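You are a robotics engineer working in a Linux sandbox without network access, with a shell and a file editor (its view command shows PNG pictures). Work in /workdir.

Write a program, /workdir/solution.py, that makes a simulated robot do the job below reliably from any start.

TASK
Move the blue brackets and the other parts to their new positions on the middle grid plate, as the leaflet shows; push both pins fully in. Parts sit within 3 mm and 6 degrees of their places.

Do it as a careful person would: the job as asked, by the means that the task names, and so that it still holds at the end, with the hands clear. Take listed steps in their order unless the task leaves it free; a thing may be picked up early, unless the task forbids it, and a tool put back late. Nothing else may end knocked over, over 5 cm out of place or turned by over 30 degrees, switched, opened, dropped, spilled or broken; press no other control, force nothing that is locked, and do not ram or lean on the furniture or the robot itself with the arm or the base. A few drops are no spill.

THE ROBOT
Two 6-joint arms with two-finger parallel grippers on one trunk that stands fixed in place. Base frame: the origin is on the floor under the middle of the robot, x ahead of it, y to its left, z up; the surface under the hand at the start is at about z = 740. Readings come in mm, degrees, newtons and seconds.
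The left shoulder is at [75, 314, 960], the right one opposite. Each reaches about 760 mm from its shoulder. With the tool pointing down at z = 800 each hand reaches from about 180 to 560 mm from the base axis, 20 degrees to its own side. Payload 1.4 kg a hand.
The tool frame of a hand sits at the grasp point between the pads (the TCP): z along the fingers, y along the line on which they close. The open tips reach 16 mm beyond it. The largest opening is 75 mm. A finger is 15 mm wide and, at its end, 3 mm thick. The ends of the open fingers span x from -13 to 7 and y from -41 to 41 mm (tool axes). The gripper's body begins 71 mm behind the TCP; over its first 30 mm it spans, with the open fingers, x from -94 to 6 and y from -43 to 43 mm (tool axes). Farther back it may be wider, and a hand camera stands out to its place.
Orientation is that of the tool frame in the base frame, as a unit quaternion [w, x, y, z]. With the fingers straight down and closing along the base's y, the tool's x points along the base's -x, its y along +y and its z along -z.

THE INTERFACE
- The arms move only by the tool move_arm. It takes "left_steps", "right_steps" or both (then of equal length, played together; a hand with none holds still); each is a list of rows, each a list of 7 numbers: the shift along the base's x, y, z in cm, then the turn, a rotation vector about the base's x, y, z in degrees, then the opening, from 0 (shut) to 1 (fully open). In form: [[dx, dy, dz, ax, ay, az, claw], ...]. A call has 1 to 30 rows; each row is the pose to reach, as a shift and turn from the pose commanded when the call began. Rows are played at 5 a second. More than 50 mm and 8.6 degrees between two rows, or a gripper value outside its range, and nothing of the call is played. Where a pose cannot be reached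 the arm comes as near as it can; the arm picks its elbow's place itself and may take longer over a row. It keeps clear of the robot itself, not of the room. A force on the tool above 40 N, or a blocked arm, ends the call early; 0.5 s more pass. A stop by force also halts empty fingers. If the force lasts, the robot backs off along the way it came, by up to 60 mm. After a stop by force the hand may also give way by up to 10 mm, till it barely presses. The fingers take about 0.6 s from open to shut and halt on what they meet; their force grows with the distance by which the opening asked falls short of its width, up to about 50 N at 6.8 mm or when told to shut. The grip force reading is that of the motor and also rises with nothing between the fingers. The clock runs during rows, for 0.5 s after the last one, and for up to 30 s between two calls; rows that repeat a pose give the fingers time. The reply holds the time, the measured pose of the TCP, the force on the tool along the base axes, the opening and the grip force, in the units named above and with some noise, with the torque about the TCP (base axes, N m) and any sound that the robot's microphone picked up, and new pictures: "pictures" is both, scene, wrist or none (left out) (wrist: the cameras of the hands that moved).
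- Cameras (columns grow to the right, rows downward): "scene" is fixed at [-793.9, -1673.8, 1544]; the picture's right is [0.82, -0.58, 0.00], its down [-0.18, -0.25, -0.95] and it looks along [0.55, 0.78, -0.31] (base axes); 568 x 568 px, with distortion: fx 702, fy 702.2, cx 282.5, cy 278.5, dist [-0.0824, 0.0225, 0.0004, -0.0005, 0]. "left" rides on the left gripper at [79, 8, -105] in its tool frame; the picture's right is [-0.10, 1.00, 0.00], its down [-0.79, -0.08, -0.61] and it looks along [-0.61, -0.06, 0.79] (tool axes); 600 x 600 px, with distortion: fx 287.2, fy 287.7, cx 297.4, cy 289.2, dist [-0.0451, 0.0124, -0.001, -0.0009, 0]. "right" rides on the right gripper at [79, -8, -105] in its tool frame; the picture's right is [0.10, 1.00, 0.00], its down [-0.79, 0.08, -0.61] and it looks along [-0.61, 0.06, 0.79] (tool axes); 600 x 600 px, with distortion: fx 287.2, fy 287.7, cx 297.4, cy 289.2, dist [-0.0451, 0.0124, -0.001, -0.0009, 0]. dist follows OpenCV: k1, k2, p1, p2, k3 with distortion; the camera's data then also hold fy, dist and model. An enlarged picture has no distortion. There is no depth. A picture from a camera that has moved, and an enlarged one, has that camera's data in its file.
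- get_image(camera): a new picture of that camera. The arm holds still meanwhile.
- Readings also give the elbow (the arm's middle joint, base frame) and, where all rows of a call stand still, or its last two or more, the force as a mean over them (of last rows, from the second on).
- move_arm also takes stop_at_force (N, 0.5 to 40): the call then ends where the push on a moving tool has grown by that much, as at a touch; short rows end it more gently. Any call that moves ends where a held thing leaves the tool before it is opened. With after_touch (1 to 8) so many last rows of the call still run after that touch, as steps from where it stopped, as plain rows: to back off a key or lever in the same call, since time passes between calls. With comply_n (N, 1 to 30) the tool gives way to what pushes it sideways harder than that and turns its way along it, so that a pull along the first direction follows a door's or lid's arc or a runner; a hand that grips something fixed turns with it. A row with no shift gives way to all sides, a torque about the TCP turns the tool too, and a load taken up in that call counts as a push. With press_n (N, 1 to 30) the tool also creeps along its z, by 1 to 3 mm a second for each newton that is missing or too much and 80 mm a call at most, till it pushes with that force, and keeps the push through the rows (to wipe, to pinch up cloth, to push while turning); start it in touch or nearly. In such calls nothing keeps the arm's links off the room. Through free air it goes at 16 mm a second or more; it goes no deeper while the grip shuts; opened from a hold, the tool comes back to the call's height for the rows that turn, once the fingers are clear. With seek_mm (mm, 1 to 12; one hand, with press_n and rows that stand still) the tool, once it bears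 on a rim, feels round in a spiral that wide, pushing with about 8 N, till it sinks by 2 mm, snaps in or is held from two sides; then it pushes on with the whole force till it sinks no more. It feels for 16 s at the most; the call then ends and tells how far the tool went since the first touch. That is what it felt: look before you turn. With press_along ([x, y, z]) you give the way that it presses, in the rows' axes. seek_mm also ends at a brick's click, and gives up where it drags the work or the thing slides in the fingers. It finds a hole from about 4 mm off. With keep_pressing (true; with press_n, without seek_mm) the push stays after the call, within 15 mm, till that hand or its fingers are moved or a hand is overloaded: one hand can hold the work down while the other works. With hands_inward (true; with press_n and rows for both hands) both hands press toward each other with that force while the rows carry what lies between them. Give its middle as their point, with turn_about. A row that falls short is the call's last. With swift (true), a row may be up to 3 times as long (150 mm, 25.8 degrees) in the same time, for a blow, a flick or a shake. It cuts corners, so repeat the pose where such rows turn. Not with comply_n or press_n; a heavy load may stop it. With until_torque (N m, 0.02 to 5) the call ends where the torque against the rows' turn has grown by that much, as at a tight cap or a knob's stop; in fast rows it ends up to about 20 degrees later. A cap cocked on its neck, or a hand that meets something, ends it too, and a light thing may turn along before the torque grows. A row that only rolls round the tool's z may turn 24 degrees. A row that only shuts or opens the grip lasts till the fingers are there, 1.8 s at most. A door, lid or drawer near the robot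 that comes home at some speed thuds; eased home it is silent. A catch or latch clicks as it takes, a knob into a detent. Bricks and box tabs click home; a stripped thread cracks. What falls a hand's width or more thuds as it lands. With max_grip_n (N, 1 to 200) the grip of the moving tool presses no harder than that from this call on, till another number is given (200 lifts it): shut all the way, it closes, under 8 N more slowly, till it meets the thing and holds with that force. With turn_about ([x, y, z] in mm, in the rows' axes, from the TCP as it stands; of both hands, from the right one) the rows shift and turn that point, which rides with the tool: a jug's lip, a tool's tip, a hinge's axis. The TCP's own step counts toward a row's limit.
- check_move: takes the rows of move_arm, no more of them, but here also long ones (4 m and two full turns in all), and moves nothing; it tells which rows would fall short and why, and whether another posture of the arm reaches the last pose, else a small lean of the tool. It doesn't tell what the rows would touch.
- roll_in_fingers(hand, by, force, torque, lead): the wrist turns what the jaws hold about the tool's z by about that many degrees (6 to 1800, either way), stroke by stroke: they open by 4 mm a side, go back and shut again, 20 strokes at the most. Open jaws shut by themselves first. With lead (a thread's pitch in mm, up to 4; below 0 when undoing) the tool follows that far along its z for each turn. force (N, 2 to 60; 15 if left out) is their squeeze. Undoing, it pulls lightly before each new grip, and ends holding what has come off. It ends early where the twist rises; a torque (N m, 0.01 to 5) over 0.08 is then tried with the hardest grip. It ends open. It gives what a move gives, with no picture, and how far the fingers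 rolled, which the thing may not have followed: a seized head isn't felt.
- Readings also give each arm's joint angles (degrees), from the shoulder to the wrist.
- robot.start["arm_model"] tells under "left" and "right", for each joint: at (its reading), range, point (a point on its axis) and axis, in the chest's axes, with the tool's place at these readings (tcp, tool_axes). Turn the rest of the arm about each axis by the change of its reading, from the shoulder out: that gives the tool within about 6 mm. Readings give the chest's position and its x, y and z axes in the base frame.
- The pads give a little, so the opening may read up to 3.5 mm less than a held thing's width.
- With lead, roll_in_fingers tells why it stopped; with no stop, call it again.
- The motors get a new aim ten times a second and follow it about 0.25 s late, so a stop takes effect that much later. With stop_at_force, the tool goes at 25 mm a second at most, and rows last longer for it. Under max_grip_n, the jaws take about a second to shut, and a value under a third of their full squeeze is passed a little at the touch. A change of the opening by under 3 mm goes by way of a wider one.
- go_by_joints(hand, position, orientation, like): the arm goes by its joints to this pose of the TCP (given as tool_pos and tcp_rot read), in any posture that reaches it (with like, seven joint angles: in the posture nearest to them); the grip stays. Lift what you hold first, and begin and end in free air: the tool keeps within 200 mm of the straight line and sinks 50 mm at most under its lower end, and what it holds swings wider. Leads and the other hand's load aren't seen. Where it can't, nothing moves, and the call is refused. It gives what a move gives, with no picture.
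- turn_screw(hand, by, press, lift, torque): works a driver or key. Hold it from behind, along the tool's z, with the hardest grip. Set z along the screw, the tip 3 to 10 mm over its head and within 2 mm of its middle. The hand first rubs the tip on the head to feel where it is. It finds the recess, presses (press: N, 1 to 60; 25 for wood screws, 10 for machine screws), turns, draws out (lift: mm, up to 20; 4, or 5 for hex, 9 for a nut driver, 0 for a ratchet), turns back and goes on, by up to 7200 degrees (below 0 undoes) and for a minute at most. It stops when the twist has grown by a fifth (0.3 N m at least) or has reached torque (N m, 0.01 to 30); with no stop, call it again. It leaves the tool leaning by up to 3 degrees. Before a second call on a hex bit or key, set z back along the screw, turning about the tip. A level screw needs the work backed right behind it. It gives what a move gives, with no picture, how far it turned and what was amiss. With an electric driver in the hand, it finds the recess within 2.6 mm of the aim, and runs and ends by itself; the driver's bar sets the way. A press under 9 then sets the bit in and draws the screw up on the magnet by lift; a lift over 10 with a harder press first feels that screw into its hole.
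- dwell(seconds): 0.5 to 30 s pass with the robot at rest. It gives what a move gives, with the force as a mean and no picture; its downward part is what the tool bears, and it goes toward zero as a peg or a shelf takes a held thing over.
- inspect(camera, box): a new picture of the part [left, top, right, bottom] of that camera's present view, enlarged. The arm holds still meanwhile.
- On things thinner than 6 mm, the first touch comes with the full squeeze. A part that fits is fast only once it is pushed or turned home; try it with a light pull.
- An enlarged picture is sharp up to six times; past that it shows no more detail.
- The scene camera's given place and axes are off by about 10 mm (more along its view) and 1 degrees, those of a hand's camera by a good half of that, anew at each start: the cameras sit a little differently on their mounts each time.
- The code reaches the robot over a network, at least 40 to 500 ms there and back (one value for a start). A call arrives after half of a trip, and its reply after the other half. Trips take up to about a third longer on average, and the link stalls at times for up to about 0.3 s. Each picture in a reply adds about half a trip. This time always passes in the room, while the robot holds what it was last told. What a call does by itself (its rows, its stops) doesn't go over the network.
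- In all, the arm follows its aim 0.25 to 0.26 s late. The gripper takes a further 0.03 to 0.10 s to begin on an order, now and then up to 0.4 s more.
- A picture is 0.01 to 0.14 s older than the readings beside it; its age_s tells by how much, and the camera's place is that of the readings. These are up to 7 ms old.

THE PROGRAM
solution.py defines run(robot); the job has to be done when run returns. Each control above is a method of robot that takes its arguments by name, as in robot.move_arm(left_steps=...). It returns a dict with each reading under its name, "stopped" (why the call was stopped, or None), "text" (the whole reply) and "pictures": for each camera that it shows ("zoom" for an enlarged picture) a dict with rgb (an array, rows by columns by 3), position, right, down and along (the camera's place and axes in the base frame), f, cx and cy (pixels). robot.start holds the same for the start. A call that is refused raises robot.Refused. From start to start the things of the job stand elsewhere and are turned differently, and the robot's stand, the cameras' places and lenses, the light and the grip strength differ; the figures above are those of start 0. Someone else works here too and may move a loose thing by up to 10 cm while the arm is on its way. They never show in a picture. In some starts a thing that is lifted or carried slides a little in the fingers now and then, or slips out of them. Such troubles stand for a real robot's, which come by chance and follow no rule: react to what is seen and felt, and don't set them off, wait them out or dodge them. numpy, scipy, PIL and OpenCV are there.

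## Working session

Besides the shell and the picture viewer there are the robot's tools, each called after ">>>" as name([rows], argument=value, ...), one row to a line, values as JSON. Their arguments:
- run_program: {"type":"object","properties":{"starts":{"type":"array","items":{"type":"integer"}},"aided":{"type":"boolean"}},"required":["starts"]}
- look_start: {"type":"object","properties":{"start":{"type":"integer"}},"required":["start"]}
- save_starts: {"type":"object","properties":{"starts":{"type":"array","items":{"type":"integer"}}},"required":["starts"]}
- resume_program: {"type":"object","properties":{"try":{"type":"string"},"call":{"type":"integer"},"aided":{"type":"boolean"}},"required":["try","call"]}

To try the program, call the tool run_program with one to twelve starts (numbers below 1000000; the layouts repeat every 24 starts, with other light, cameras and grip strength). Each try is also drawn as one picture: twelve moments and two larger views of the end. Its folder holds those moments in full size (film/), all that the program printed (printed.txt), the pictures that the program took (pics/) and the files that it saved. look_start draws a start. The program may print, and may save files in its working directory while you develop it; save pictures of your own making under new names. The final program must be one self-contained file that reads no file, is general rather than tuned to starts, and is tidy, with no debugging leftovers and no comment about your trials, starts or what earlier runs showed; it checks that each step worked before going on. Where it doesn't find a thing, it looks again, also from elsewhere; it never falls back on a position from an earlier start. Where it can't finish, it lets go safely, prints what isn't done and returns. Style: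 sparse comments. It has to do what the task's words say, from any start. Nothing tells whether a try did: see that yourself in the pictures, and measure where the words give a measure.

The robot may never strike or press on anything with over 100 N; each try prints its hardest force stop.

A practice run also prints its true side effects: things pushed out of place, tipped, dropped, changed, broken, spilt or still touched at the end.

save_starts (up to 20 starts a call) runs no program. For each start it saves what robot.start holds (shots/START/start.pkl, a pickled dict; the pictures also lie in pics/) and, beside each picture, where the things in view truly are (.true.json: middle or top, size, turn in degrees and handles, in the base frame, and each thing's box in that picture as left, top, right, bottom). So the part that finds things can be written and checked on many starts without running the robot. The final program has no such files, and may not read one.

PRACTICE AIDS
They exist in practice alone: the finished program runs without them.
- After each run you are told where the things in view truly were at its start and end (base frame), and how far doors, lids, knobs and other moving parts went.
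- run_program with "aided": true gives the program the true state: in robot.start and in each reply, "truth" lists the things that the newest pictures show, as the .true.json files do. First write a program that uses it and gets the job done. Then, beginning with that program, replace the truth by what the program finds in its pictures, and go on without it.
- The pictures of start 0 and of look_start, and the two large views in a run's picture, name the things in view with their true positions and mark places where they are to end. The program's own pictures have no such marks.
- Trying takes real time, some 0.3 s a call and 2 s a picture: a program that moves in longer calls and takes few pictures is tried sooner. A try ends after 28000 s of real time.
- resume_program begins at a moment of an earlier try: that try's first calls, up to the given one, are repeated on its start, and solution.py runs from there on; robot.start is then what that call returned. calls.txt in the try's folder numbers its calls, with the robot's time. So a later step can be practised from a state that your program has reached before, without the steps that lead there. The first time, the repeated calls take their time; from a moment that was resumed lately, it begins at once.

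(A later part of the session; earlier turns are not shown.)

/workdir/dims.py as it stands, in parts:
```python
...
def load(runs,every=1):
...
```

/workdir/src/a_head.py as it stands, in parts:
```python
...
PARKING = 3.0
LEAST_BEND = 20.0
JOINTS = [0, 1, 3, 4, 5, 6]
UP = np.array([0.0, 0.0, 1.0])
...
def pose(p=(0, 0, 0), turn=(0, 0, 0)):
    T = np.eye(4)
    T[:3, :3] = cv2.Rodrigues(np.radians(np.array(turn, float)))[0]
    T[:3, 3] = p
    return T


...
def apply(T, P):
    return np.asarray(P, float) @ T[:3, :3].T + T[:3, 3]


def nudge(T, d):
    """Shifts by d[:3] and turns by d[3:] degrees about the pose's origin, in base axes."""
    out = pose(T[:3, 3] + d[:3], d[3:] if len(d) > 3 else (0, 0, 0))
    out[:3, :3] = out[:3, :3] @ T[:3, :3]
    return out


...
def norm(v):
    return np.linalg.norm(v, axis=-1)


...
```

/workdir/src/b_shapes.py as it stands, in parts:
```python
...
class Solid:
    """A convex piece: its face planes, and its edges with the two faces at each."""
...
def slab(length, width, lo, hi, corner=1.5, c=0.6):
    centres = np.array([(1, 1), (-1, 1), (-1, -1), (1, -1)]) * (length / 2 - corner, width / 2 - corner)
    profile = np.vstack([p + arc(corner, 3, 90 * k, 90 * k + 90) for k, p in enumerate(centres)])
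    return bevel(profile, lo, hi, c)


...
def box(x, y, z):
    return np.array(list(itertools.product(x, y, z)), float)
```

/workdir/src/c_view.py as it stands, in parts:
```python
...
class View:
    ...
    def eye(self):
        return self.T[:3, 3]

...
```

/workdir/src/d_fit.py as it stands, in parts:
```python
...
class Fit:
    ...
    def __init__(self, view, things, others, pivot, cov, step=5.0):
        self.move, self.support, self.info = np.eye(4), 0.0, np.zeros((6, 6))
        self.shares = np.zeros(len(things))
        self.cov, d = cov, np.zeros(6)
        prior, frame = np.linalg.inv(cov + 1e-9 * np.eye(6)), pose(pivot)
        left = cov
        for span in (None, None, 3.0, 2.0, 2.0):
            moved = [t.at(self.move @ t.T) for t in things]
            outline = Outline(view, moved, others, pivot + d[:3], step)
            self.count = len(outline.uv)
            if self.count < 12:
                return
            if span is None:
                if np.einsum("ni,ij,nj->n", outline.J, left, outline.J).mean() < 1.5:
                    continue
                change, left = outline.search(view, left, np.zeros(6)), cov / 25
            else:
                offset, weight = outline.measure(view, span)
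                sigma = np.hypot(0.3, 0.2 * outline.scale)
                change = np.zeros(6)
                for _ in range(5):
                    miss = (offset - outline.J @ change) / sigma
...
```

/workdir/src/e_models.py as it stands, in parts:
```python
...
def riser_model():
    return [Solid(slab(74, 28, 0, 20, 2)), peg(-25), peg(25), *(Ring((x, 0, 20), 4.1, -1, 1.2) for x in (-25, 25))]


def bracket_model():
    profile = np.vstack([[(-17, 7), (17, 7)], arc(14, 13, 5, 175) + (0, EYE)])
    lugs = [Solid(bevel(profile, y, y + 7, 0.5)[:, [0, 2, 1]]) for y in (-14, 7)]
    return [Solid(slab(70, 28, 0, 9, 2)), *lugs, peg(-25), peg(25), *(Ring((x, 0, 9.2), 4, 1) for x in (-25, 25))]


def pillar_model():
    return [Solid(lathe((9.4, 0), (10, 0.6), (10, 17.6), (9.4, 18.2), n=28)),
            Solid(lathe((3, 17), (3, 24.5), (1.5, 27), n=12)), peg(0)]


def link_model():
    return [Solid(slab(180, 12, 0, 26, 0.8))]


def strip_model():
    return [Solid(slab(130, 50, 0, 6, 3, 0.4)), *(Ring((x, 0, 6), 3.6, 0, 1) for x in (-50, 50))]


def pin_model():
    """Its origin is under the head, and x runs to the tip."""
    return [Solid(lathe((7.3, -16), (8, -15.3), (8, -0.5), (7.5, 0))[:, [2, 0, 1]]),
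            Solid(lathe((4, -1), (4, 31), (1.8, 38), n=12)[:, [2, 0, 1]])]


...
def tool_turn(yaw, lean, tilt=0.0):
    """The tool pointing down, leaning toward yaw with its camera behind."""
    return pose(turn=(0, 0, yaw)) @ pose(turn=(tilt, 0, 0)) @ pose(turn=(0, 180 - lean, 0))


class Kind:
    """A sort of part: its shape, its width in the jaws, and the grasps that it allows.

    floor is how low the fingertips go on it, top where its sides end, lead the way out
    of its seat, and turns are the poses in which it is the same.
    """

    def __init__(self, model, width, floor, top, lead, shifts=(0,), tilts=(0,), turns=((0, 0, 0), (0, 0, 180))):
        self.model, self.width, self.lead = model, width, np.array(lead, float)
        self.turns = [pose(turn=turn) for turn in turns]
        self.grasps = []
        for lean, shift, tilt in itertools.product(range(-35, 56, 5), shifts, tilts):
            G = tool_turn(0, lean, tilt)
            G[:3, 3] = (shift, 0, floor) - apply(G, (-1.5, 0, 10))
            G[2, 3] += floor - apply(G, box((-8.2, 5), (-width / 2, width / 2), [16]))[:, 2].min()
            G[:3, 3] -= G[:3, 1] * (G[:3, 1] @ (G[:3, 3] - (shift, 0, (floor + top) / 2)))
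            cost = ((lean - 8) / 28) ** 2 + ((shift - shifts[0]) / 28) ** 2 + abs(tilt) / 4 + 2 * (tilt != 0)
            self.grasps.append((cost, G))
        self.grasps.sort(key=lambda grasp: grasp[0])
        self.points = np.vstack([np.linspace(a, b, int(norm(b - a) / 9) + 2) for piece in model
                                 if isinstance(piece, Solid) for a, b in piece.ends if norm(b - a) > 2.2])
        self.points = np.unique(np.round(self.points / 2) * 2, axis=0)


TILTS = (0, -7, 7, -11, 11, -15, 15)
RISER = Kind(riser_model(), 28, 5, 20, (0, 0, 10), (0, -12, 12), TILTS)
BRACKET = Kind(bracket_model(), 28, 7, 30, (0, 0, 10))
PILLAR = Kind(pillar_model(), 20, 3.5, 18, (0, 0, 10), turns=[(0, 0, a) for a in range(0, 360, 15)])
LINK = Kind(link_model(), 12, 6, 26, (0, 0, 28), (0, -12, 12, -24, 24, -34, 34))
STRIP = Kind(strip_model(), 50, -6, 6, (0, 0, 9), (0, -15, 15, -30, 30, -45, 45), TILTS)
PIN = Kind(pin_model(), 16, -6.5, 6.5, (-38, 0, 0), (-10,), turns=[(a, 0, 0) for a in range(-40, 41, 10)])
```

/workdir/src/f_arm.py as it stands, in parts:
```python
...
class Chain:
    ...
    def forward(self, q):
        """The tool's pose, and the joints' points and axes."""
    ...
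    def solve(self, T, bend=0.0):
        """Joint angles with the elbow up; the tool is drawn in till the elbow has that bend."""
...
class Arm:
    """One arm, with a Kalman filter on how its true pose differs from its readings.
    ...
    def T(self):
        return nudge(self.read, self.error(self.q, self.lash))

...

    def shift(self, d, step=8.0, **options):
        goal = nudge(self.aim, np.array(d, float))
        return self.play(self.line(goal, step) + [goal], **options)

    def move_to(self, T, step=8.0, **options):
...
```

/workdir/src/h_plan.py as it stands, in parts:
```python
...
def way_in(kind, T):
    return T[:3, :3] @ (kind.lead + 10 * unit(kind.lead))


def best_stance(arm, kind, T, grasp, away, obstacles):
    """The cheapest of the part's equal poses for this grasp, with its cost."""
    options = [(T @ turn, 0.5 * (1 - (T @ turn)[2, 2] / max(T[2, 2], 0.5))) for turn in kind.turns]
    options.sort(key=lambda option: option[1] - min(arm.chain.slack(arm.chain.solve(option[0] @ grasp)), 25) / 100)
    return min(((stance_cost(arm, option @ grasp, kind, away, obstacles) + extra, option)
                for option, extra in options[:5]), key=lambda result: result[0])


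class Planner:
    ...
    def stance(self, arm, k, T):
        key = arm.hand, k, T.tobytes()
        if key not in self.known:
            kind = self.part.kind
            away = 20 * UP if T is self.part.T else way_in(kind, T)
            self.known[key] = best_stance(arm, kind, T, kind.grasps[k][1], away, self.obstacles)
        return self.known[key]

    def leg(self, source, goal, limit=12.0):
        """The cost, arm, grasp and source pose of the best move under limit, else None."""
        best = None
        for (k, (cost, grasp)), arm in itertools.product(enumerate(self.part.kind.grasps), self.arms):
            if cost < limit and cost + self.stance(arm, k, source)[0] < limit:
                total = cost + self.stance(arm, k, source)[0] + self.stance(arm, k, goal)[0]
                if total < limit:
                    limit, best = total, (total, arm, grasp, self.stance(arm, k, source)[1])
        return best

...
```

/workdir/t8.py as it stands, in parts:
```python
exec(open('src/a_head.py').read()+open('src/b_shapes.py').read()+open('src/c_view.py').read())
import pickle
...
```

```bash
cd /workdir && cat > t18.py <<'E'
exec(open('lab.py').read())
class R: pass
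r=R();r.start=pickle.load(open('shots/0/start.pkl','rb'));A={h:Arm(r,h) for h in('left','right')}
print(A['left'].chain.range, A['left'].chain.zero, A['left'].chain.links, A['left'].chain.shoulder)
Y=(0,0,90)
def G_of(kind,floor,top,lean,shift,tilt):
    width=kind.width
    G = tool_turn(0, lean, tilt)
    G[:3, 3] = (shift, 0, floor) - apply(G, (-1.5, 0, 10))
    G[2, 3] += floor - apply(G, box((-8.2, 5), (-width / 2, width / 2), [16]))[:, 2].min()
    G[:3, 3] -= G[:3, 1] * (G[:3, 1] @ (G[:3, 3] - (shift, 0, (floor + top) / 2)))
    return G
def table(name,h,kind,floor,top,T,shift,tilts,leans=range(-30,56,10)):
    print(name,h,'shift',shift,' leans',list(leans))
    for tilt in tilts:
        row=[]
        for lean in leans:
            q=A[h].chain.solve(T@G_of(kind,floor,top,lean,shift,tilt));q2=A[h].chain.solve(nudge(T@G_of(kind,floor,top,lean,shift,tilt),20*UP))
            lim=min((q-A[h].chain.range[:,0]).min(),(A[h].chain.range[:,1]-q).min())
            row.append(f'{q[2]-A[h].chain.zero[2]:3.0f}/{q2[2]-A[h].chain.zero[2]:3.0f}({lim:3.0f})')
        print('  tilt',tilt,' '.join(row))
table('red src','right',RISER,5,20,pose((635,-240,760),Y),0,(0,-7,-11,-15,-20))
table('red src','right',RISER,5,20,pose((635,-240,760),Y),-12,(0,-7,-11,-15,-20))
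table('yel goal','left',RISER,5,20,pose((545,-10,760),(0,0,-90)),0,(0,))
table('yel goal','right',RISER,5,20,pose((545,-10,760),Y),0,(0,))
table('red goal','left',RISER,5,20,pose((545,140,760),(0,0,-90)),0,(0,))
table('b1 goal','left',BRACKET,7,30,pose((545,-10,780),(0,0,-90)),0,(0,))
table('b1 goal','right',BRACKET,7,30,pose((545,-10,780),Y),0,(0,))
for sh in (0,-24):
  table('link goal','right',LINK,6,26,pose((545,65,790),Y),sh,(0,))
  table('link goal','left',LINK,6,26,pose((545,65,790),(0,0,-90)),sh,(0,))
table('pin goal','left',PIN,-6.5,6.5,pose((531,-10,803)),-10,(0,))
table('pin goal','right',PIN,-6.5,6.5,pose((531,-10,803)),-10,(0,))
table('pin2 goal','left',PIN,-6.5,6.5,pose((531,140,803)),-10,(0,))
E
python3 t18.py; sed -n 150,400p runs/011_start0/log.txt | grep -v -e 'look' -e shot | cut -c1-150 | sed -n 12,90p
```

```text
[[-148.  173.]
 [ -88.  118.]
 [   2.  175.]
 [ -88.   88.]
 [   2.  178.]
 [-118.  118.]] [ -0.03   0.01  13.74 -13.76  90.    -0.01] [264.03 252.29  73.96] [ 20.03 959.9 ]
red src right shift 0  leans [-30, -20, -10, 0, 10, 20, 30, 40, 50]
  tilt 0   0/  0( -0)   0/  0(  2)   0/  0(  4)   0/  0(  5)   0/  0(  6)   0/  0(  6)   0/  0(  5)   0/  0(  4)   0/  0(  2)
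  tilt -7   0/  0(  6)   0/  0(  8)   0/  0( 10)   0/  0( 12)   0/  0( 12)   0/  0( 12)   0/  0( 12)   0/  0( 11)   0/  0(  9)
  tilt -11   0/  0(  9)   0/  0( 12)   0/  0( 12)   0/  0( 12)  12/  0( 23)  18/ 13( 26)  18/ 13( 26)   9/  0( 20)   0/  0( 12)
  tilt -15   0/  0( 12)   0/  0( 12)   9/  0( 21)  26/ 23( 33)  32/ 30( 35)  35/ 33( 32)  35/ 33( 29)  31/ 29( 25)  21/ 18( 20)
  tilt -20   0/  0( 12)  18/ 15( 29)  34/ 32( 41)  42/ 40( 39)  47/ 45( 35)  49/ 47( 32)  48/ 47( 29)  45/ 44( 25)  38/ 37( 20)
red src right shift -12  leans [-30, -20, -10, 0, 10, 20, 30, 40, 50]
  tilt 0   0/  0(  0)   0/  0(  2)   0/  0(  4)   0/  0(  5)   0/  0(  5)   0/  0(  5)   0/  0(  5)   0/  0(  3)   0/  0(  1)
  tilt -7   0/  0(  6)   0/  0(  9)   0/  0( 11)   0/  0( 12)   0/  0( 12)   0/  0( 12)   0/  0( 12)   0/  0( 10)   0/  0(  8)
  tilt -11   0/  0( 10)   0/  0( 12)   0/  0( 12)   0/  0( 12)  14/  7( 24)  18/ 13( 26)  16/ 11( 24)   0/  0( 12)   0/  0( 12)
  tilt -15   0/  0( 12)   0/  0( 12)  16/ 12( 27)  28/ 25( 34)  33/ 31( 34)  35/ 33( 31)  34/ 32( 28)  29/ 27( 24)  16/ 13( 18)
  tilt -20   0/  0( 12)  23/ 21( 34)  36/ 34( 41)  43/ 42( 37)  48/ 46( 34)  49/ 48( 31)  48/ 47( 28)  44/ 42( 23)  35/ 34( 18)
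yel goal left shift 0  leans [-30, -20, -10, 0, 10, 20, 30, 40, 50]
  tilt 0   0/  0(-11)   0/  0( -5)   0/  0( -0)   0/  0(  5)   0/  0( 10)   0/  0( 12)  12/  1( 24)  34/ 32( 44)  46/ 45( 43)
yel goal right shift 0  leans [-30, -20, -10, 0, 10, 20, 30, 40, 50]
  tilt 0   0/  0(-10)   0/  0( -5)   0/  0( -0)   0/  0(  5)   0/  0( 10)   0/  0( 12)  23/ 20( 31)  38/ 37( 44)  49/ 48( 42)
red goal left shift 0  leans [-30, -20, -10, 0, 10, 20, 30, 40, 50]
  tilt 0   0/  0( -6)   0/  0( -2)   0/  0(  2)  19/ 15( 15)  33/ 31( 24)  42/ 40( 31)  48/ 46( 36)  52/ 51( 40)  54/ 53( 37)
b1 goal left shift 0  leans [-30, -20, -10, 0, 10, 20, 30, 40, 50]
  tilt 0   0/  0(-13)   0/  0( -8)   0/  0( -3)   0/  0(  2)   0/  0(  7)   0/  0( 12)   0/  0( 12)  32/ 30( 40)  45/ 43( 43)
b1 goal right shift 0  leans [-30, -20, -10, 0, 10, 20, 30, 40, 50]
  tilt 0   0/  0(-13)   0/  0( -8)   0/  0( -2)   0/  0(  2)   0/  0(  7)   0/  0( 12)  19/ 14( 27)  37/ 34( 41)  48/ 46( 42)
link goal right shift 0  leans [-30, -20, -10, 0, 10, 20, 30, 40, 50]
  tilt 0   0/  0(-15)   0/  0(-10)   0/  0( -4)   0/  0(  1)   0/  0(  7)   0/  0( 12)   0/  0( 12)   0/  0( 12)  32/ 30( 44)
link goal left shift 0  leans [-30, -20, -10, 0, 10, 20, 30, 40, 50]
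  tilt 0   0/  0(-12)   0/  0( -7)   0/  0( -3)   0/  0(  1)   0/  0(  5)  19/ 13( 19)  35/ 32( 31)  45/ 43( 39)  52/ 50( 40)
link goal right shift -24  leans [-30, -20, -10, 0, 10, 20, 30, 40, 50]
  tilt 0   0/  0(-15)   0/  0( -9)   0/  0( -4)   0/  0(  1)   0/  0(  7)   0/  0( 12)   0/  0( 12)  19/ 14( 31)  38/ 36( 44)
link goal left shift -24  leans [-30, -20, -10, 0, 10, 20, 30, 40, 50]
  tilt 0   0/  0(-12)   0/  0( -7)   0/  0( -3)   0/  0(  1)   0/  0(  5)  28/ 24( 22)  39/ 37( 31)  47/ 45( 39)  53/ 51( 39)
pin goal left shift -10  leans [-30, -20, -10, 0, 10, 20, 30, 40, 50]
  tilt 0   0/  0(-20)   0/  0(-13)   0/  0( -6)   0/  0(  1)   0/  0(  9)  22/ 17( 29)  49/ 46( 51)  65/ 63( 64)  77/ 76( 58)
pin goal right shift -10  leans [-30, -20, -10, 0, 10, 20, 30, 40, 50]
  tilt 0   0/  0(-20)   0/  0(-14)   0/  0( -6)   0/  0(  1)   0/  0(  9)  33/ 29( 34)  55/ 53( 54)  70/ 68( 65)  82/ 81( 59)
pin2 goal left shift -10  leans [-30, -20, -10, 0, 10, 20, 30, 40, 50]
  tilt 0   0/  0(-22)   0/  0(-15)   0/  0( -7)   0/  0(  1)  45/ 43( 33)  65/ 63( 51)  81/ 79( 69)  94/ 92( 68) 105/104( 57)
   held b2 209 0.99 [ 0. -0. -0. -0. -0.  0.] w 27.9 F [-5.1  1.   2.6]
   off [-1.3 -1.1  8.4  0.   0.3 -0. ] None lag [-2.3 -0.2 -1.9]
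   held b2 207 0.99 [-0. -0.  0.  0. -0.  0.] w 27.9 F [-3.   3.8 14.2]
   off [-1.5 -1.5  8.  -1.4  0.3  0.3] None lag [ -0.2   1.  -10.1]
   held b2 208 0.99 [ 0.1  0.  -0.2  0.1 -0.   0.1] w 27.9 F [-3.9  1.  -1.1]
   off [-0.8  0.5  5.   0.1  0.2 -0.3] None lag [-0.3  0.9  0.1]
   held b2 214 0.98 [-0.1 -0.   0.2 -0.  -0.1 -0.1] w 27.9 F [-2.   1.4 -1.4]
   off [ 1.  -0.1 11.2  0.2 -0.1 -0.2] None lag [-1.3  0.8  1.2]
   held b2 206 0.99 [-0.2 -0.   0.3  0.2 -0.1 -0.2] w 27.9 F [-1.1 -0.1 -1.6]
   off [-2.5  0.2  4.1  0.1  0.5 -0. ] None lag [0.8 0.2 2.7]
   held b2 206 0.99 [ 0.1  0.  -0.1  0.   0.   0.1] w 27.9 F [ 1.7 -0.7  3.8]
   off [ 0.6 -0.5  3.1  0.  -0.  -0. ] None lag [ 0.2 -0.4 -2.2]
   held b2 214 0.99 [ 0.1 -0.  -0.2 -0.2  0.1  0.1] w 27.9 F [ 1.1  1.2 -1.2]
   off [ 1.  -0.3 10.5  0.2 -0.2 -0. ] None lag [-1.3  0.1  3.9]
   left at 0.45 [ 1.  -0.2  9.3 -0.7 -3.9 -0.9]
link right 2.8 lean 50 tilt 0 [545.  65. 790.] call 75
   loose 252 0.96 [ 4.9  0.  -1.6  0.6  0.3  0.4]
   at grasp [ 0.3 -0.8 -0.7 -0.  -0.1 -0.2] [-1.6  1.3  1.1]
   shut [ 2.6  0.7  2.2  0.1 -0.3  0. ] [-0.7  0.4  1. ] 11.7
   held link 174 0.97 [-1.4  2.   0.5  0.  -0.2  0.8] w 11.7 F [-0.7  0.4  1. ]
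   lifted [ 0.3  0.6 19.4  0.2  0.4  0. ] [ 2.  -0.2 -2.8] 11.7 None
   held link 173 0.97 [-0.9  0.1  1.3  0.   0.1 -0.2] w 11.7 F [ 3.7  1.5 -0.1]
   off [11.4 -5.6 46.1 -0.9 -1.8 -1.1] None lag [-1.   2.6 -4.8]
   held link 174 0.97 [-0.1  0.1  0.1  0.2  0.  -0.3] w 11.7 F [ 4.9  2.5 -1.2]
   off [ 1.9  0.2 29.3  0.2 -0.7 -0. ] None lag [-1.8  2.1 -3.5]
   held link 175 0.97 [-0.1  0.  -0.   0.1 -0.1 -0.1] w 11.7 F [1.6 0.5 0. ]
   off [ 1.7  2.1 30.2  0.3 -0.9  0.1] None lag [-3.1  0.3 -8.5]
   held link 98 0.99 [ 0.  -0.1  0.   0.1  0.   0.1] w 11.7 F [-4.1 -1.5  2.2]
   off [-1.7  2.1 -0.7  0.2  0.   0.3] None lag [-2.3  0.2 -9.6]
   left at 0.78 [-1.9  2.6  0.6 -5.   0.   0.3]
pin-1 left 1.0 lean 25 tilt 0 [531. -10. 803.] call 88
   loose 94 0.96 [ 0.4  0.8 -0.6 -0.1 -0.8 -0.3]
   at grasp [-0.3 -0.4  0.3 -0.  -0.1 -0.1] [-1.5 -1.9  2.9]
   shut [ 1.1 -0.6 -0.1 -0.2 -0.6  0. ] [ 0.1 -1.4  2.3] 14.6
   held pin-1 56 0.95 [ 0.  -0.7  0.3 -0.2 -0.8 -0.6] w 14.6 F [ 0.1 -1.4  2.3]
   lifted [-0.  -0.6 16.8 -0.2 -0.3  0. ] [-0.5  0.1 -2. ] 14.6 None
   held pin-1 55 1.0 [-0.2  0.   0.3  0.1 -0.1  0. ] w 14.6 F [-0.2 -0.4  1.2]
   off [-50.3   3.4  -0.6   0.9  -0.7  -0.6] None lag [-0.6  0.4 -1.2]
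   held pin-1 55 1.0 [ 0.1 -0.  -0.1  0.1  0.2 -0.1] w 14.6 F [-2.6  2.   0.6]
   off [-39.9  -0.   -0.5   0.2  -0.6  -0.1] None lag [-2.3 -0.2 -0.6]
   held pin-1 48 1.0 [-0.1  0.  -0.   0.2 -0.   0. ] w 14.6 F [-4.6  2.6  0.2]
   off [-33.5  -0.2   0.5  -0.3   0.1   0.4] None lag [-2.7  0.1 -1.1]
   held pin-1 36 1.0 [ 1.   0.1 -0.7  0.2 -2.4  0.2] w 14.7 F [-12.2   4.7   6.2]
   off [-22.   -0.2  -0.2  -0.1   2.7  -1.4] None lag [19.1 -1.7 -0.6]
   held pin-1 49 1.0 [ 0.7  0.  -0.7  0.2 -2.7  0.1] w 14.6 F [ 3.5 -2.6 -1.3]
   off [-28.1   0.6  -4.8  -0.3  -6.    0.8] None lag [2.3 0.2 3.7]
   held pin-1 66 1.0 [-0.  -0.   0.2 -0.  -4.4 -0.4] w 14.6 F [-1.   2.2 -2.2]
   off [-36.3   4.9   2.4   1.1  -5.8   2.3] None lag [-0.5 -2.8  2.1]
   held pin-1 61 1.0 [-0.2 -0.1  0.5  0.1 -1.5 -0.3] w 14.6 F [-4.9  2.3 -0.6]
   off [-33.1  -1.7   4.   -0.6  -1.6   0.8] None lag [-0.5 -1.6 -0.8]
   held pin-1 40 1.0 [ 0.8 -0.1 -0.3  0.3 -1.7  0.4] w 14.7 F [-4.9  2.3  2.4]
   off [-18.2  -0.6  -1.1  -0.1   2.2  -0.8] None lag [19.6 -5.1  0.6]
   held pin-1 61 0.98 [ 0.4  0.  -0.2  0.1 -3.7  0. ] w 14.7 F [ 4.5 -2.7 -2.8]
   off [-29.9   0.7  -3.8  -0.6  -6.4   0.7] None lag [ 3.5 -1.1  3.4]
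   held pin-1 76 0.91 [ 0.4  0.1 -0.3  0.1 -5.2  0. ] w 14.7 F [-4.2  2.7 -0.2]
   off [-37.9  -2.2   6.3  -0.2  -6.6   0.8] None lag [ 0.4 -0.3 -0.4]
   held pin-1 79 0.97 [ 0.2 -0.   0.1  0.  -5.2 -0.4] w 14.7 F [ 1.3 -1.5  3.4]
   off [-29.2  -7.   12.2  -2.   -9.4   1.9] None lag [0. 0. 0.]
   held pin-1 77 1.0 [ 0.5  0.1 -0.  -0.2 -7.4  0.5] w 14.7 F [ 2.3 -1.4 -2.1]
   off [-41.9  -0.7  -1.2  -0.6 -13.9   2.5] None lag [0. 0. 0.]
   held pin-1 77 1.0 [ 0.2  0.  -0.2 -0.1 -1.1  0. ] w 14.7 F [-2.3  0.4  1.3]
   off [-37.8  -0.6   3.6  -0.7 -15.5   2.4] None lag [0. 0. 0.]
   left at 0.36 [-40.2  -0.4   0.5  -1.  -15.    5.3]
pin1 left 0.5 lean 15 tilt 0 [531. 140. 803.] call 109
   loose 96 1.0 [-0.4  0.1 -0.9 -0.2 -1.   0.1]
   at grasp [ 0.9  0.4  0.7  0.3 -0.1 -0.4] [-1.  -0.1  4.4]
   shut [ 2.7  0.6  0.8  0.2 -0.9 -0.3] [-1.   0.3  4.1] 14.5
   held pin1 56 0.95 [-0.6  0.8  0.4 -0.2 -0.1 -0.3] w 14.5 F [-1.   0.3  4.1]
   lifted [ 0.8 -0.2 16.3 -0.1 -0.1 -0.3] [ 0.8  0.  -1.2] 14.5 None
   held pin1 57 1.0 [-0.2  0.1  0.2  0.3  0.6  0.3] w 14.4 F [0.6 0.4 0.8]
   off [-53.8   1.8   3.   -0.1   0.6  -0.8] None lag [ 1.4  0.  -3.8]
   held pin1 57 0.95 [-0.3 -0.1  0.4  0.  -0.2 -0.2] w 14.4 F [-2.9  0.8 -0.6]
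   off [-41.2  -1.9  -3.1  -0.   -0.1  -0.2] None lag [ 1.4  0.5 -1.4]
   held pin1 48 0.98 [-0.2 -0.   0.5 -0.  -1.3 -0. ] w 14.4 F [-2.8  0.3  0. ]
   off [-31.9  -1.1   0.7  -0.1  -1.7   0.2] None lag [-0.4  1.1 -2. ]
```

```bash
cd /workdir && grep -n -A3 '^pin-1' runs/011_start0/log.txt | head; python3 - <<'E'
import cv2,numpy as np
ims=[cv2.imread(f'/workdir/runs/011_start0/s{k:03d}.jpg')[150:750,150:750] for k in (9,45,49,54,57,72)]
cv2.imwrite('/workdir/pics/a.png',np.vstack([np.hstack(ims[:3]),np.hstack(ims[3:])]))
E
```

```text
231:pin-1 left 1.0 lean 25 tilt 0 [531. -10. 803.] call 88
232-   look left 153 0.65 1 [ 0.5 -1.1  0.7 -0.4 -0.3 -0.1]
233-   loose 94 0.96 [ 0.4  0.8 -0.6 -0.1 -0.8 -0.3]
234-   [shot 54]
```

View /workdir/pics/a.png

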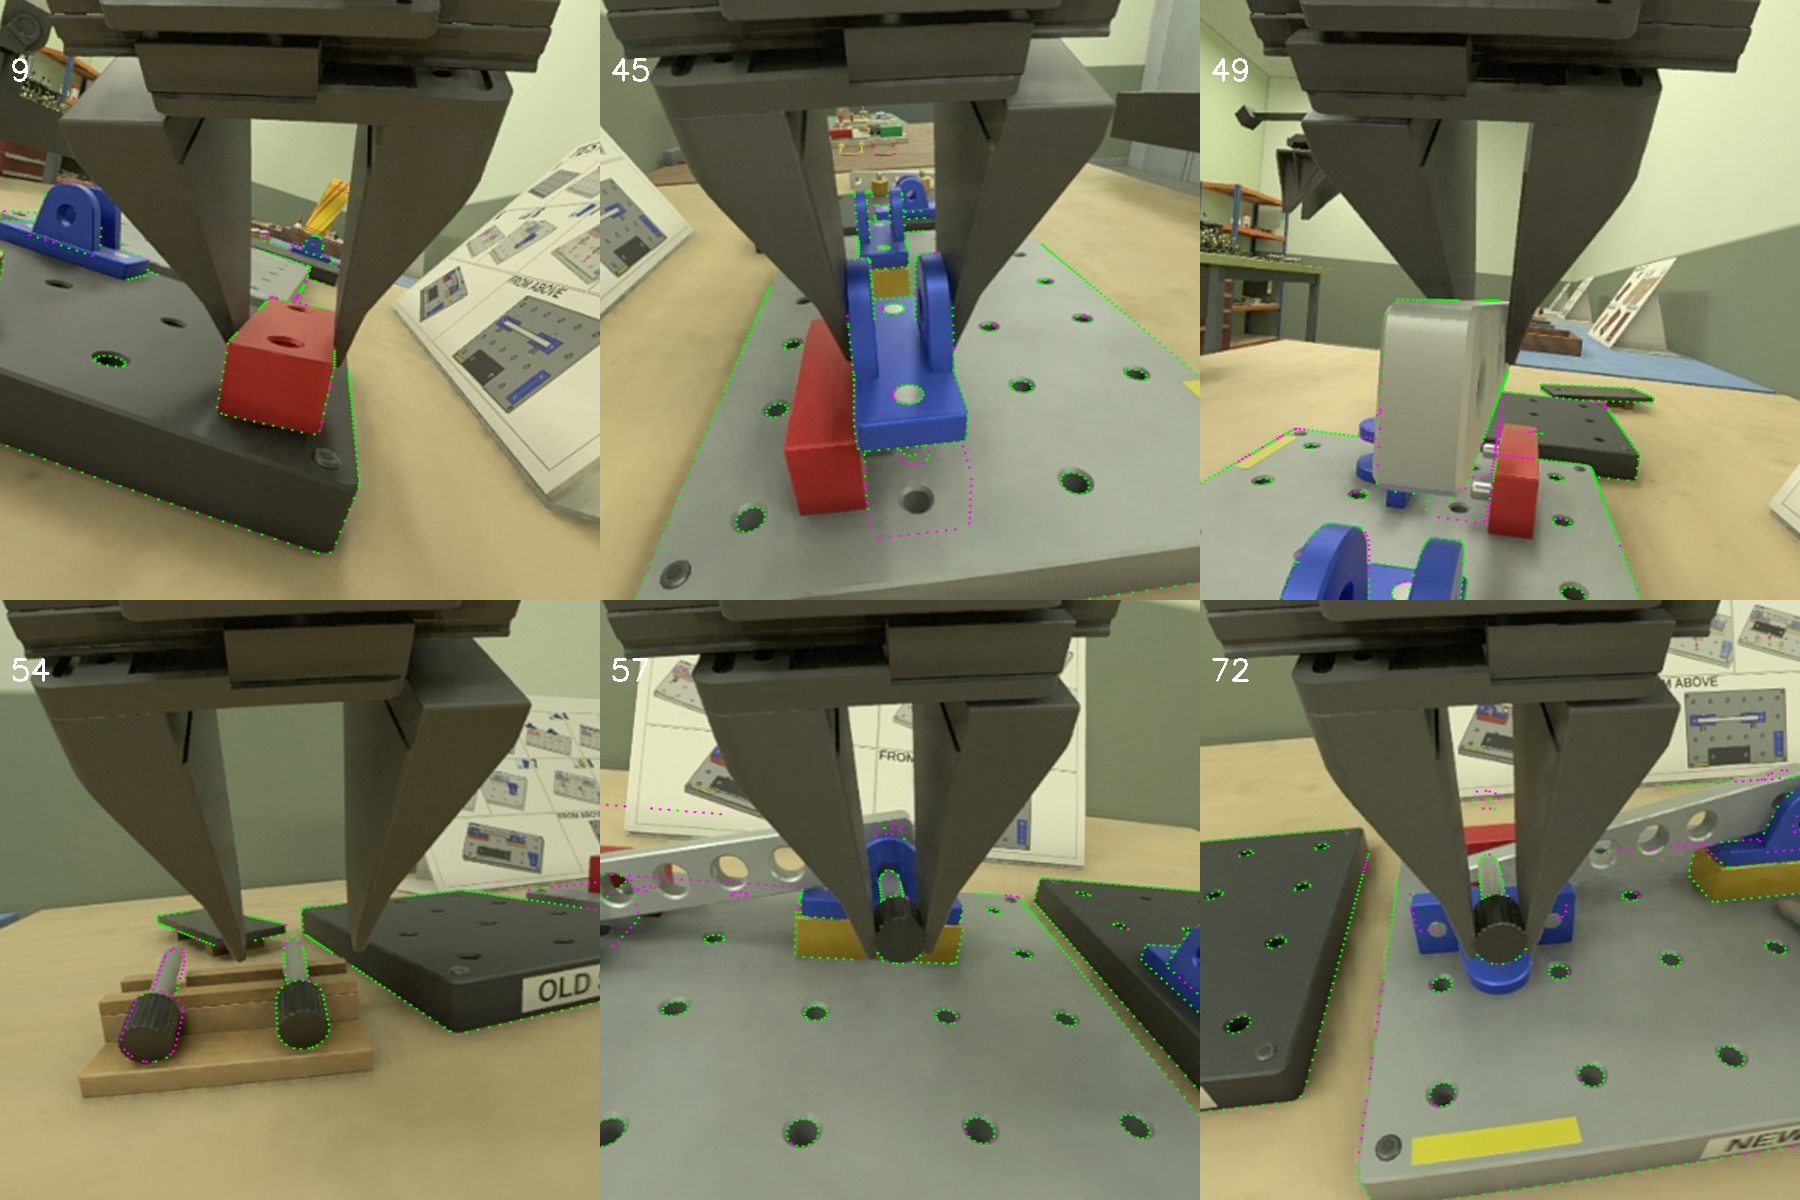

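```bash
cd /workdir && python3 - <<'E'
import re
def sub(f,a,b,cnt=1):
    s=open(f).read(); assert a in s,(f,a); open(f,'w').write(s.replace(a,b,cnt))
sub('src/a_head.py','LEAST_BEND = 20.0','LEAST_BEND = 25.0')
sub('src/d_fit.py','''        self.cov, d = cov, np.zeros(6)
''','''        self.cov, self.nudge, d = cov, np.zeros(6), np.zeros(6)
''')
sub('src/d_fit.py','''            if self.count < 12:
                return
''','''            if self.count < 12:
                self.move, self.support = np.eye(4), 0.0
                return
''')
sub('src/e_models.py','''    return [Solid(slab(180, 12, 0, 26, 0.8))]
''','''    return [Solid(slab(180, 26, -6, 6, 4)[:, [0, 2, 1]] + (0, 0, 13))]
''')
s=open('src/e_models.py').read()
i=s.index('class Kind:')
s=s[:i]+'''class Kind:
    """A sort of part: its shape, its width in the jaws, and the grasps that it allows.

    sides is how low the fingertips go on it and where its flanks end, lead the way out of
    its seat, mates the points that have to meet the seat, and turns the poses that look the same.
    """

    def __init__(self, model, width, sides, lead, mates, shifts=(0,), tilts=(0,), turns=((0, 0, 0), (0, 0, 180))):
        self.model, self.width, self.sides = model, width, sides
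        self.lead, self.mates = np.array(lead, float), np.array(mates, float)
        self.turns = [pose(turn=turn) for turn in turns]
        self.grasps = sorted(((((lean - 8) / 28) ** 2 + ((shift - shifts[0]) / 28) ** 2 + abs(tilt) / 4 + 2 * (tilt != 0),
                               self.grasp(lean, shift, tilt), self.grasp(lean, shift, 0))
                              for lean, shift, tilt in itertools.product(range(-35, 46, 5), shifts, tilts)),
                             key=lambda grasp: grasp[0])
        self.points = np.vstack([np.linspace(a, b, int(norm(b - a) / 9) + 2) for piece in model
                                 if isinstance(piece, Solid) for a, b in piece.ends if norm(b - a) > 2.2])
        self.points = np.unique(np.round(self.points / 2) * 2, axis=0)

    def grasp(self, lean, shift, tilt):
        """The tool's pose on the part. A tilt gains reach; once free, the part lies flat on the pads again."""
        G = tool_turn(0, lean, tilt)
        G[:3, 3] = (shift, 0, 0) - apply(G, (-1.5, 0, 10))
        G[2, 3] += self.sides[0] - apply(G, box((-8.2, 5), (-self.width / 2, self.width / 2), [16]))[:, 2].min()
        G[:3, 3] -= G[:3, 1] * (G[:3, 1] @ (G[:3, 3] - (shift, 0, np.mean(self.sides))))
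        return G


TILTS = (0, -7, 7, -11, 11, -14, 14, -17, 17)
PEGS = [(-25, 0, -10), (25, 0, -10)]
RISER = Kind(riser_model(), 28, (5, 20), (0, 0, 10), PEGS, (0, -12, 12), TILTS)
BRACKET = Kind(bracket_model(), 28, (7, 30), (0, 0, 10), PEGS)
PILLAR = Kind(pillar_model(), 20, (3.5, 18), (0, 0, 10), [(0, 0, -10)], turns=[(0, 0, a) for a in range(0, 360, 15)])
LINK = Kind(link_model(), 12, (6, 26), (0, 0, 28), [(-75, 0, 0), (75, 0, 0)], (0, -12, 12, -24, 24, -34, 34))
STRIP = Kind(strip_model(), 50, (-6, 6), (0, 0, 9), [(-50, 0, 0), (50, 0, 0)], (0, -15, 15, -30, 30, -45, 45), TILTS)
PIN = Kind(pin_model(), 16, (-6.5, 6.5), (-38, 0, 0), [(38, 0, 0)], (-13.5,), turns=[(a, 0, 0) for a in range(-40, 41, 10)])


'''
open('src/e_models.py','w').write(s)
sub('src/h_plan.py','''            away = 20 * UP if T is self.part.T else way_in(kind, T)
            self.known[key] = best_stance(arm, kind, T, kind.grasps[k][1], away, self.obstacles)
        return self.known[key]
''','''            _, taking, holding = kind.grasps[k]
            grasp, away = (taking, 20 * UP) if T is self.part.T else (holding, way_in(kind, T))
            self.known[key] = best_stance(arm, kind, T, grasp, away, self.obstacles)
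        return self.known[key]
''')
sub('src/h_plan.py','for (k, (cost, grasp)), arm in','for (k, (cost, grasp, _)), arm in')
sub('src/f_arm.py','''    def shift(self, d, step=8.0, **options):
        goal = nudge(self.aim, np.array(d, float))
''','''    def shift(self, d, step=8.0, **options):
        goal = nudge(self.aim, np.array(d, float))
        goal = self.chain.forward(self.chain.solve(goal, LEAST_BEND - 7))[0]
''')
E
python3 t16.py 0 2 3 4 5 6 7
```

```text
0 yel left 2.5 (45, 0, array([-12.,   0.,  14.])) -> [545. -10. 760.] [0. 1.] bend 87 0.2
0 red right 8.0 (16, -16, array([ 0.,  1., 16.])) -> [445. -10. 760.] [0. 1.] bend 40 4.5
0 red left 0.8 (25, 0, array([ 0.,  0., 13.])) -> [545. 140. 760.] [0. 1.] bend 64 0.4
0 b1 left 2.5 (45, 0, array([ 0.,  0., 16.])) -> [545. -10. 780.] [0. 1.] bend 70 0.2
0 b2 left 1.0 (30, 0, array([ 0.,  0., 15.])) -> [545. 140. 780.] [0. 1.] bend 60 0.0
0 link right 0.5 (20, 0, array([ 0.,  0., 14.])) -> [470.   0. 760.] [0. 1.] bend 86 2.0
0 link left 1.8 (40, 0, array([ 0.,  0., 15.])) -> [545.  65. 790.] [0. 1.] bend 71 0.8
0 pin-1 left 0.7 (25, 0, array([-14.,   0.,   2.])) -> [531. -10. 803.] [1. 0.] bend 114 0.4
0 pin1 left 0.5 (15, 0, array([-14.,   0.,   1.])) -> [531. 140. 803.] [1. 0.] bend 96 0.3
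0 b3 right 0.1 (15, 0, array([ 0.,  0., 14.])) -> [470. -85. 760.] [1. 0.] bend 66 0.0
0 p2 right 1.1 (30, 0, array([ 0.,  0., 12.])) -> [445. 115. 760.] [1. 0.] bend 88 0.4
0 p1 right 0.6 (15, 0, array([ 0.,  0., 11.])) -> [445.  15. 760.] [1. 0.] bend 82 0.4
0 strip left 1.5 (35, 0, array([-15.,   0.,   3.])) -> [445.  65. 778.] [0. 1.] bend 45 0.1
2 link right 0.5 (20, 0, array([ 0.,  0., 14.])) -> [470.   0. 760.] [0. 1.] bend 77 2.0
2 link left 1.8 (40, 0, array([ 0.,  0., 15.])) -> [545.  65. 790.] [0. 1.] bend 71 0.8
2 pin-1 left 0.7 (25, 0, array([-14.,   0.,   2.])) -> [531. -10. 803.] [1. 0.] bend 116 0.4
2 pin1 left 0.5 (15, 0, array([-14.,   0.,   1.])) -> [531. 140. 803.] [1. 0.] bend 101 0.3
2 strip left 8.6 (46, 8, array([-30.,  -1.,   7.])) -> [445.  65. 778.] [0. 1.] bend 37 0.9
3 link right 0.4 (20, 0, array([ 0.,  0., 14.])) -> [470.   0. 760.] [0. 1.] bend 92 2.0
3 link left 1.8 (40, 0, array([ 0.,  0., 15.])) -> [545.  65. 790.] [0. 1.] bend 71 0.8
3 pin-1 left 0.7 (25, 0, array([-14.,   0.,   2.])) -> [531. -10. 803.] [1. 0.] bend 124 0.4
3 pin1 left 0.5 (15, 0, array([-14.,   0.,   1.])) -> [531. 140. 803.] [1. 0.] bend 110 0.3
3 strip left 0.5 (25, 0, array([0., 0., 2.])) -> [445.  65. 778.] [0. 1.] bend 52 0.1
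4 link right 0.5 (20, 0, array([ 0.,  0., 14.])) -> [470.   0. 760.] [0. 1.] bend 92 1.5
4 link left 1.8 (40, 0, array([ 0.,  0., 15.])) -> [545.  65. 790.] [0. 1.] bend 71 0.8
4 pin-1 left 0.7 (25, 0, array([-14.,   0.,   2.])) -> [531. -10. 803.] [1. 0.] bend 143 0.4
4 pin1 left 0.5 (15, 0, array([-14.,   0.,   1.])) -> [531. 140. 803.] [1. 0.] bend 133 0.3
4 strip left 0.2 (15, 0, array([0., 0., 1.])) -> [445.  65. 778.] [0. 1.] bend 58 0.0
5 link right 0.4 (20, 0, array([ 0.,  0., 14.])) -> [470.   0. 760.] [0. 1.] bend 100 2.1
5 link left 1.8 (40, 0, array([ 0.,  0., 15.])) -> [545.  65. 790.] [0. 1.] bend 71 0.8
5 pin-1 left 0.7 (25, 0, array([-14.,   0.,   2.])) -> [531. -10. 803.] [1. 0.] bend 117 0.4
5 pin1 left 0.5 (15, 0, array([-14.,   0.,   1.])) -> [531. 140. 803.] [1. 0.] bend 98 0.4
5 strip left 3.7 (45, 0, array([-15.,   0.,   3.])) -> [445.  65. 778.] [0. 1.] bend 31 0.1
6 link right 0.5 (20, 0, array([ 0.,  0., 14.])) -> [470.   0. 760.] [0. 1.] bend 91 2.1
6 link left 1.8 (40, 0, array([ 0.,  0., 15.])) -> [545.  65. 790.] [0. 1.] bend 71 0.8
6 pin-1 left 0.7 (25, 0, array([-14.,   0.,   2.])) -> [531. -10. 803.] [1. 0.] bend 135 0.4
6 pin1 left 0.5 (15, 0, array([-14.,   0.,   1.])) -> [531. 140. 803.] [1. 0.] bend 120 0.3
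6 strip left 1.2 (35, 0, array([0., 0., 3.])) -> [445.  65. 778.] [0. 1.] bend 46 0.0
7 link right 0.5 (20, 0, array([ 0.,  0., 14.])) -> [470.   0. 760.] [0. 1.] bend 94 1.8
7 link left 1.8 (40, 0, array([ 0.,  0., 15.])) -> [545.  65. 790.] [0. 1.] bend 71 0.6
7 pin-1 left 0.7 (25, 0, array([-14.,   0.,   2.])) -> [531. -10. 803.] [1. 0.] bend 115 0.3
7 pin1 left 0.5 (15, 0, array([-14.,   0.,   1.])) -> [531. 140. 803.] [1. 0.] bend 97 0.3
7 strip left 1.5 (35, 0, array([-15.,   0.,   3.])) -> [445.  65. 778.] [0. 1.] bend 45 0.1
```

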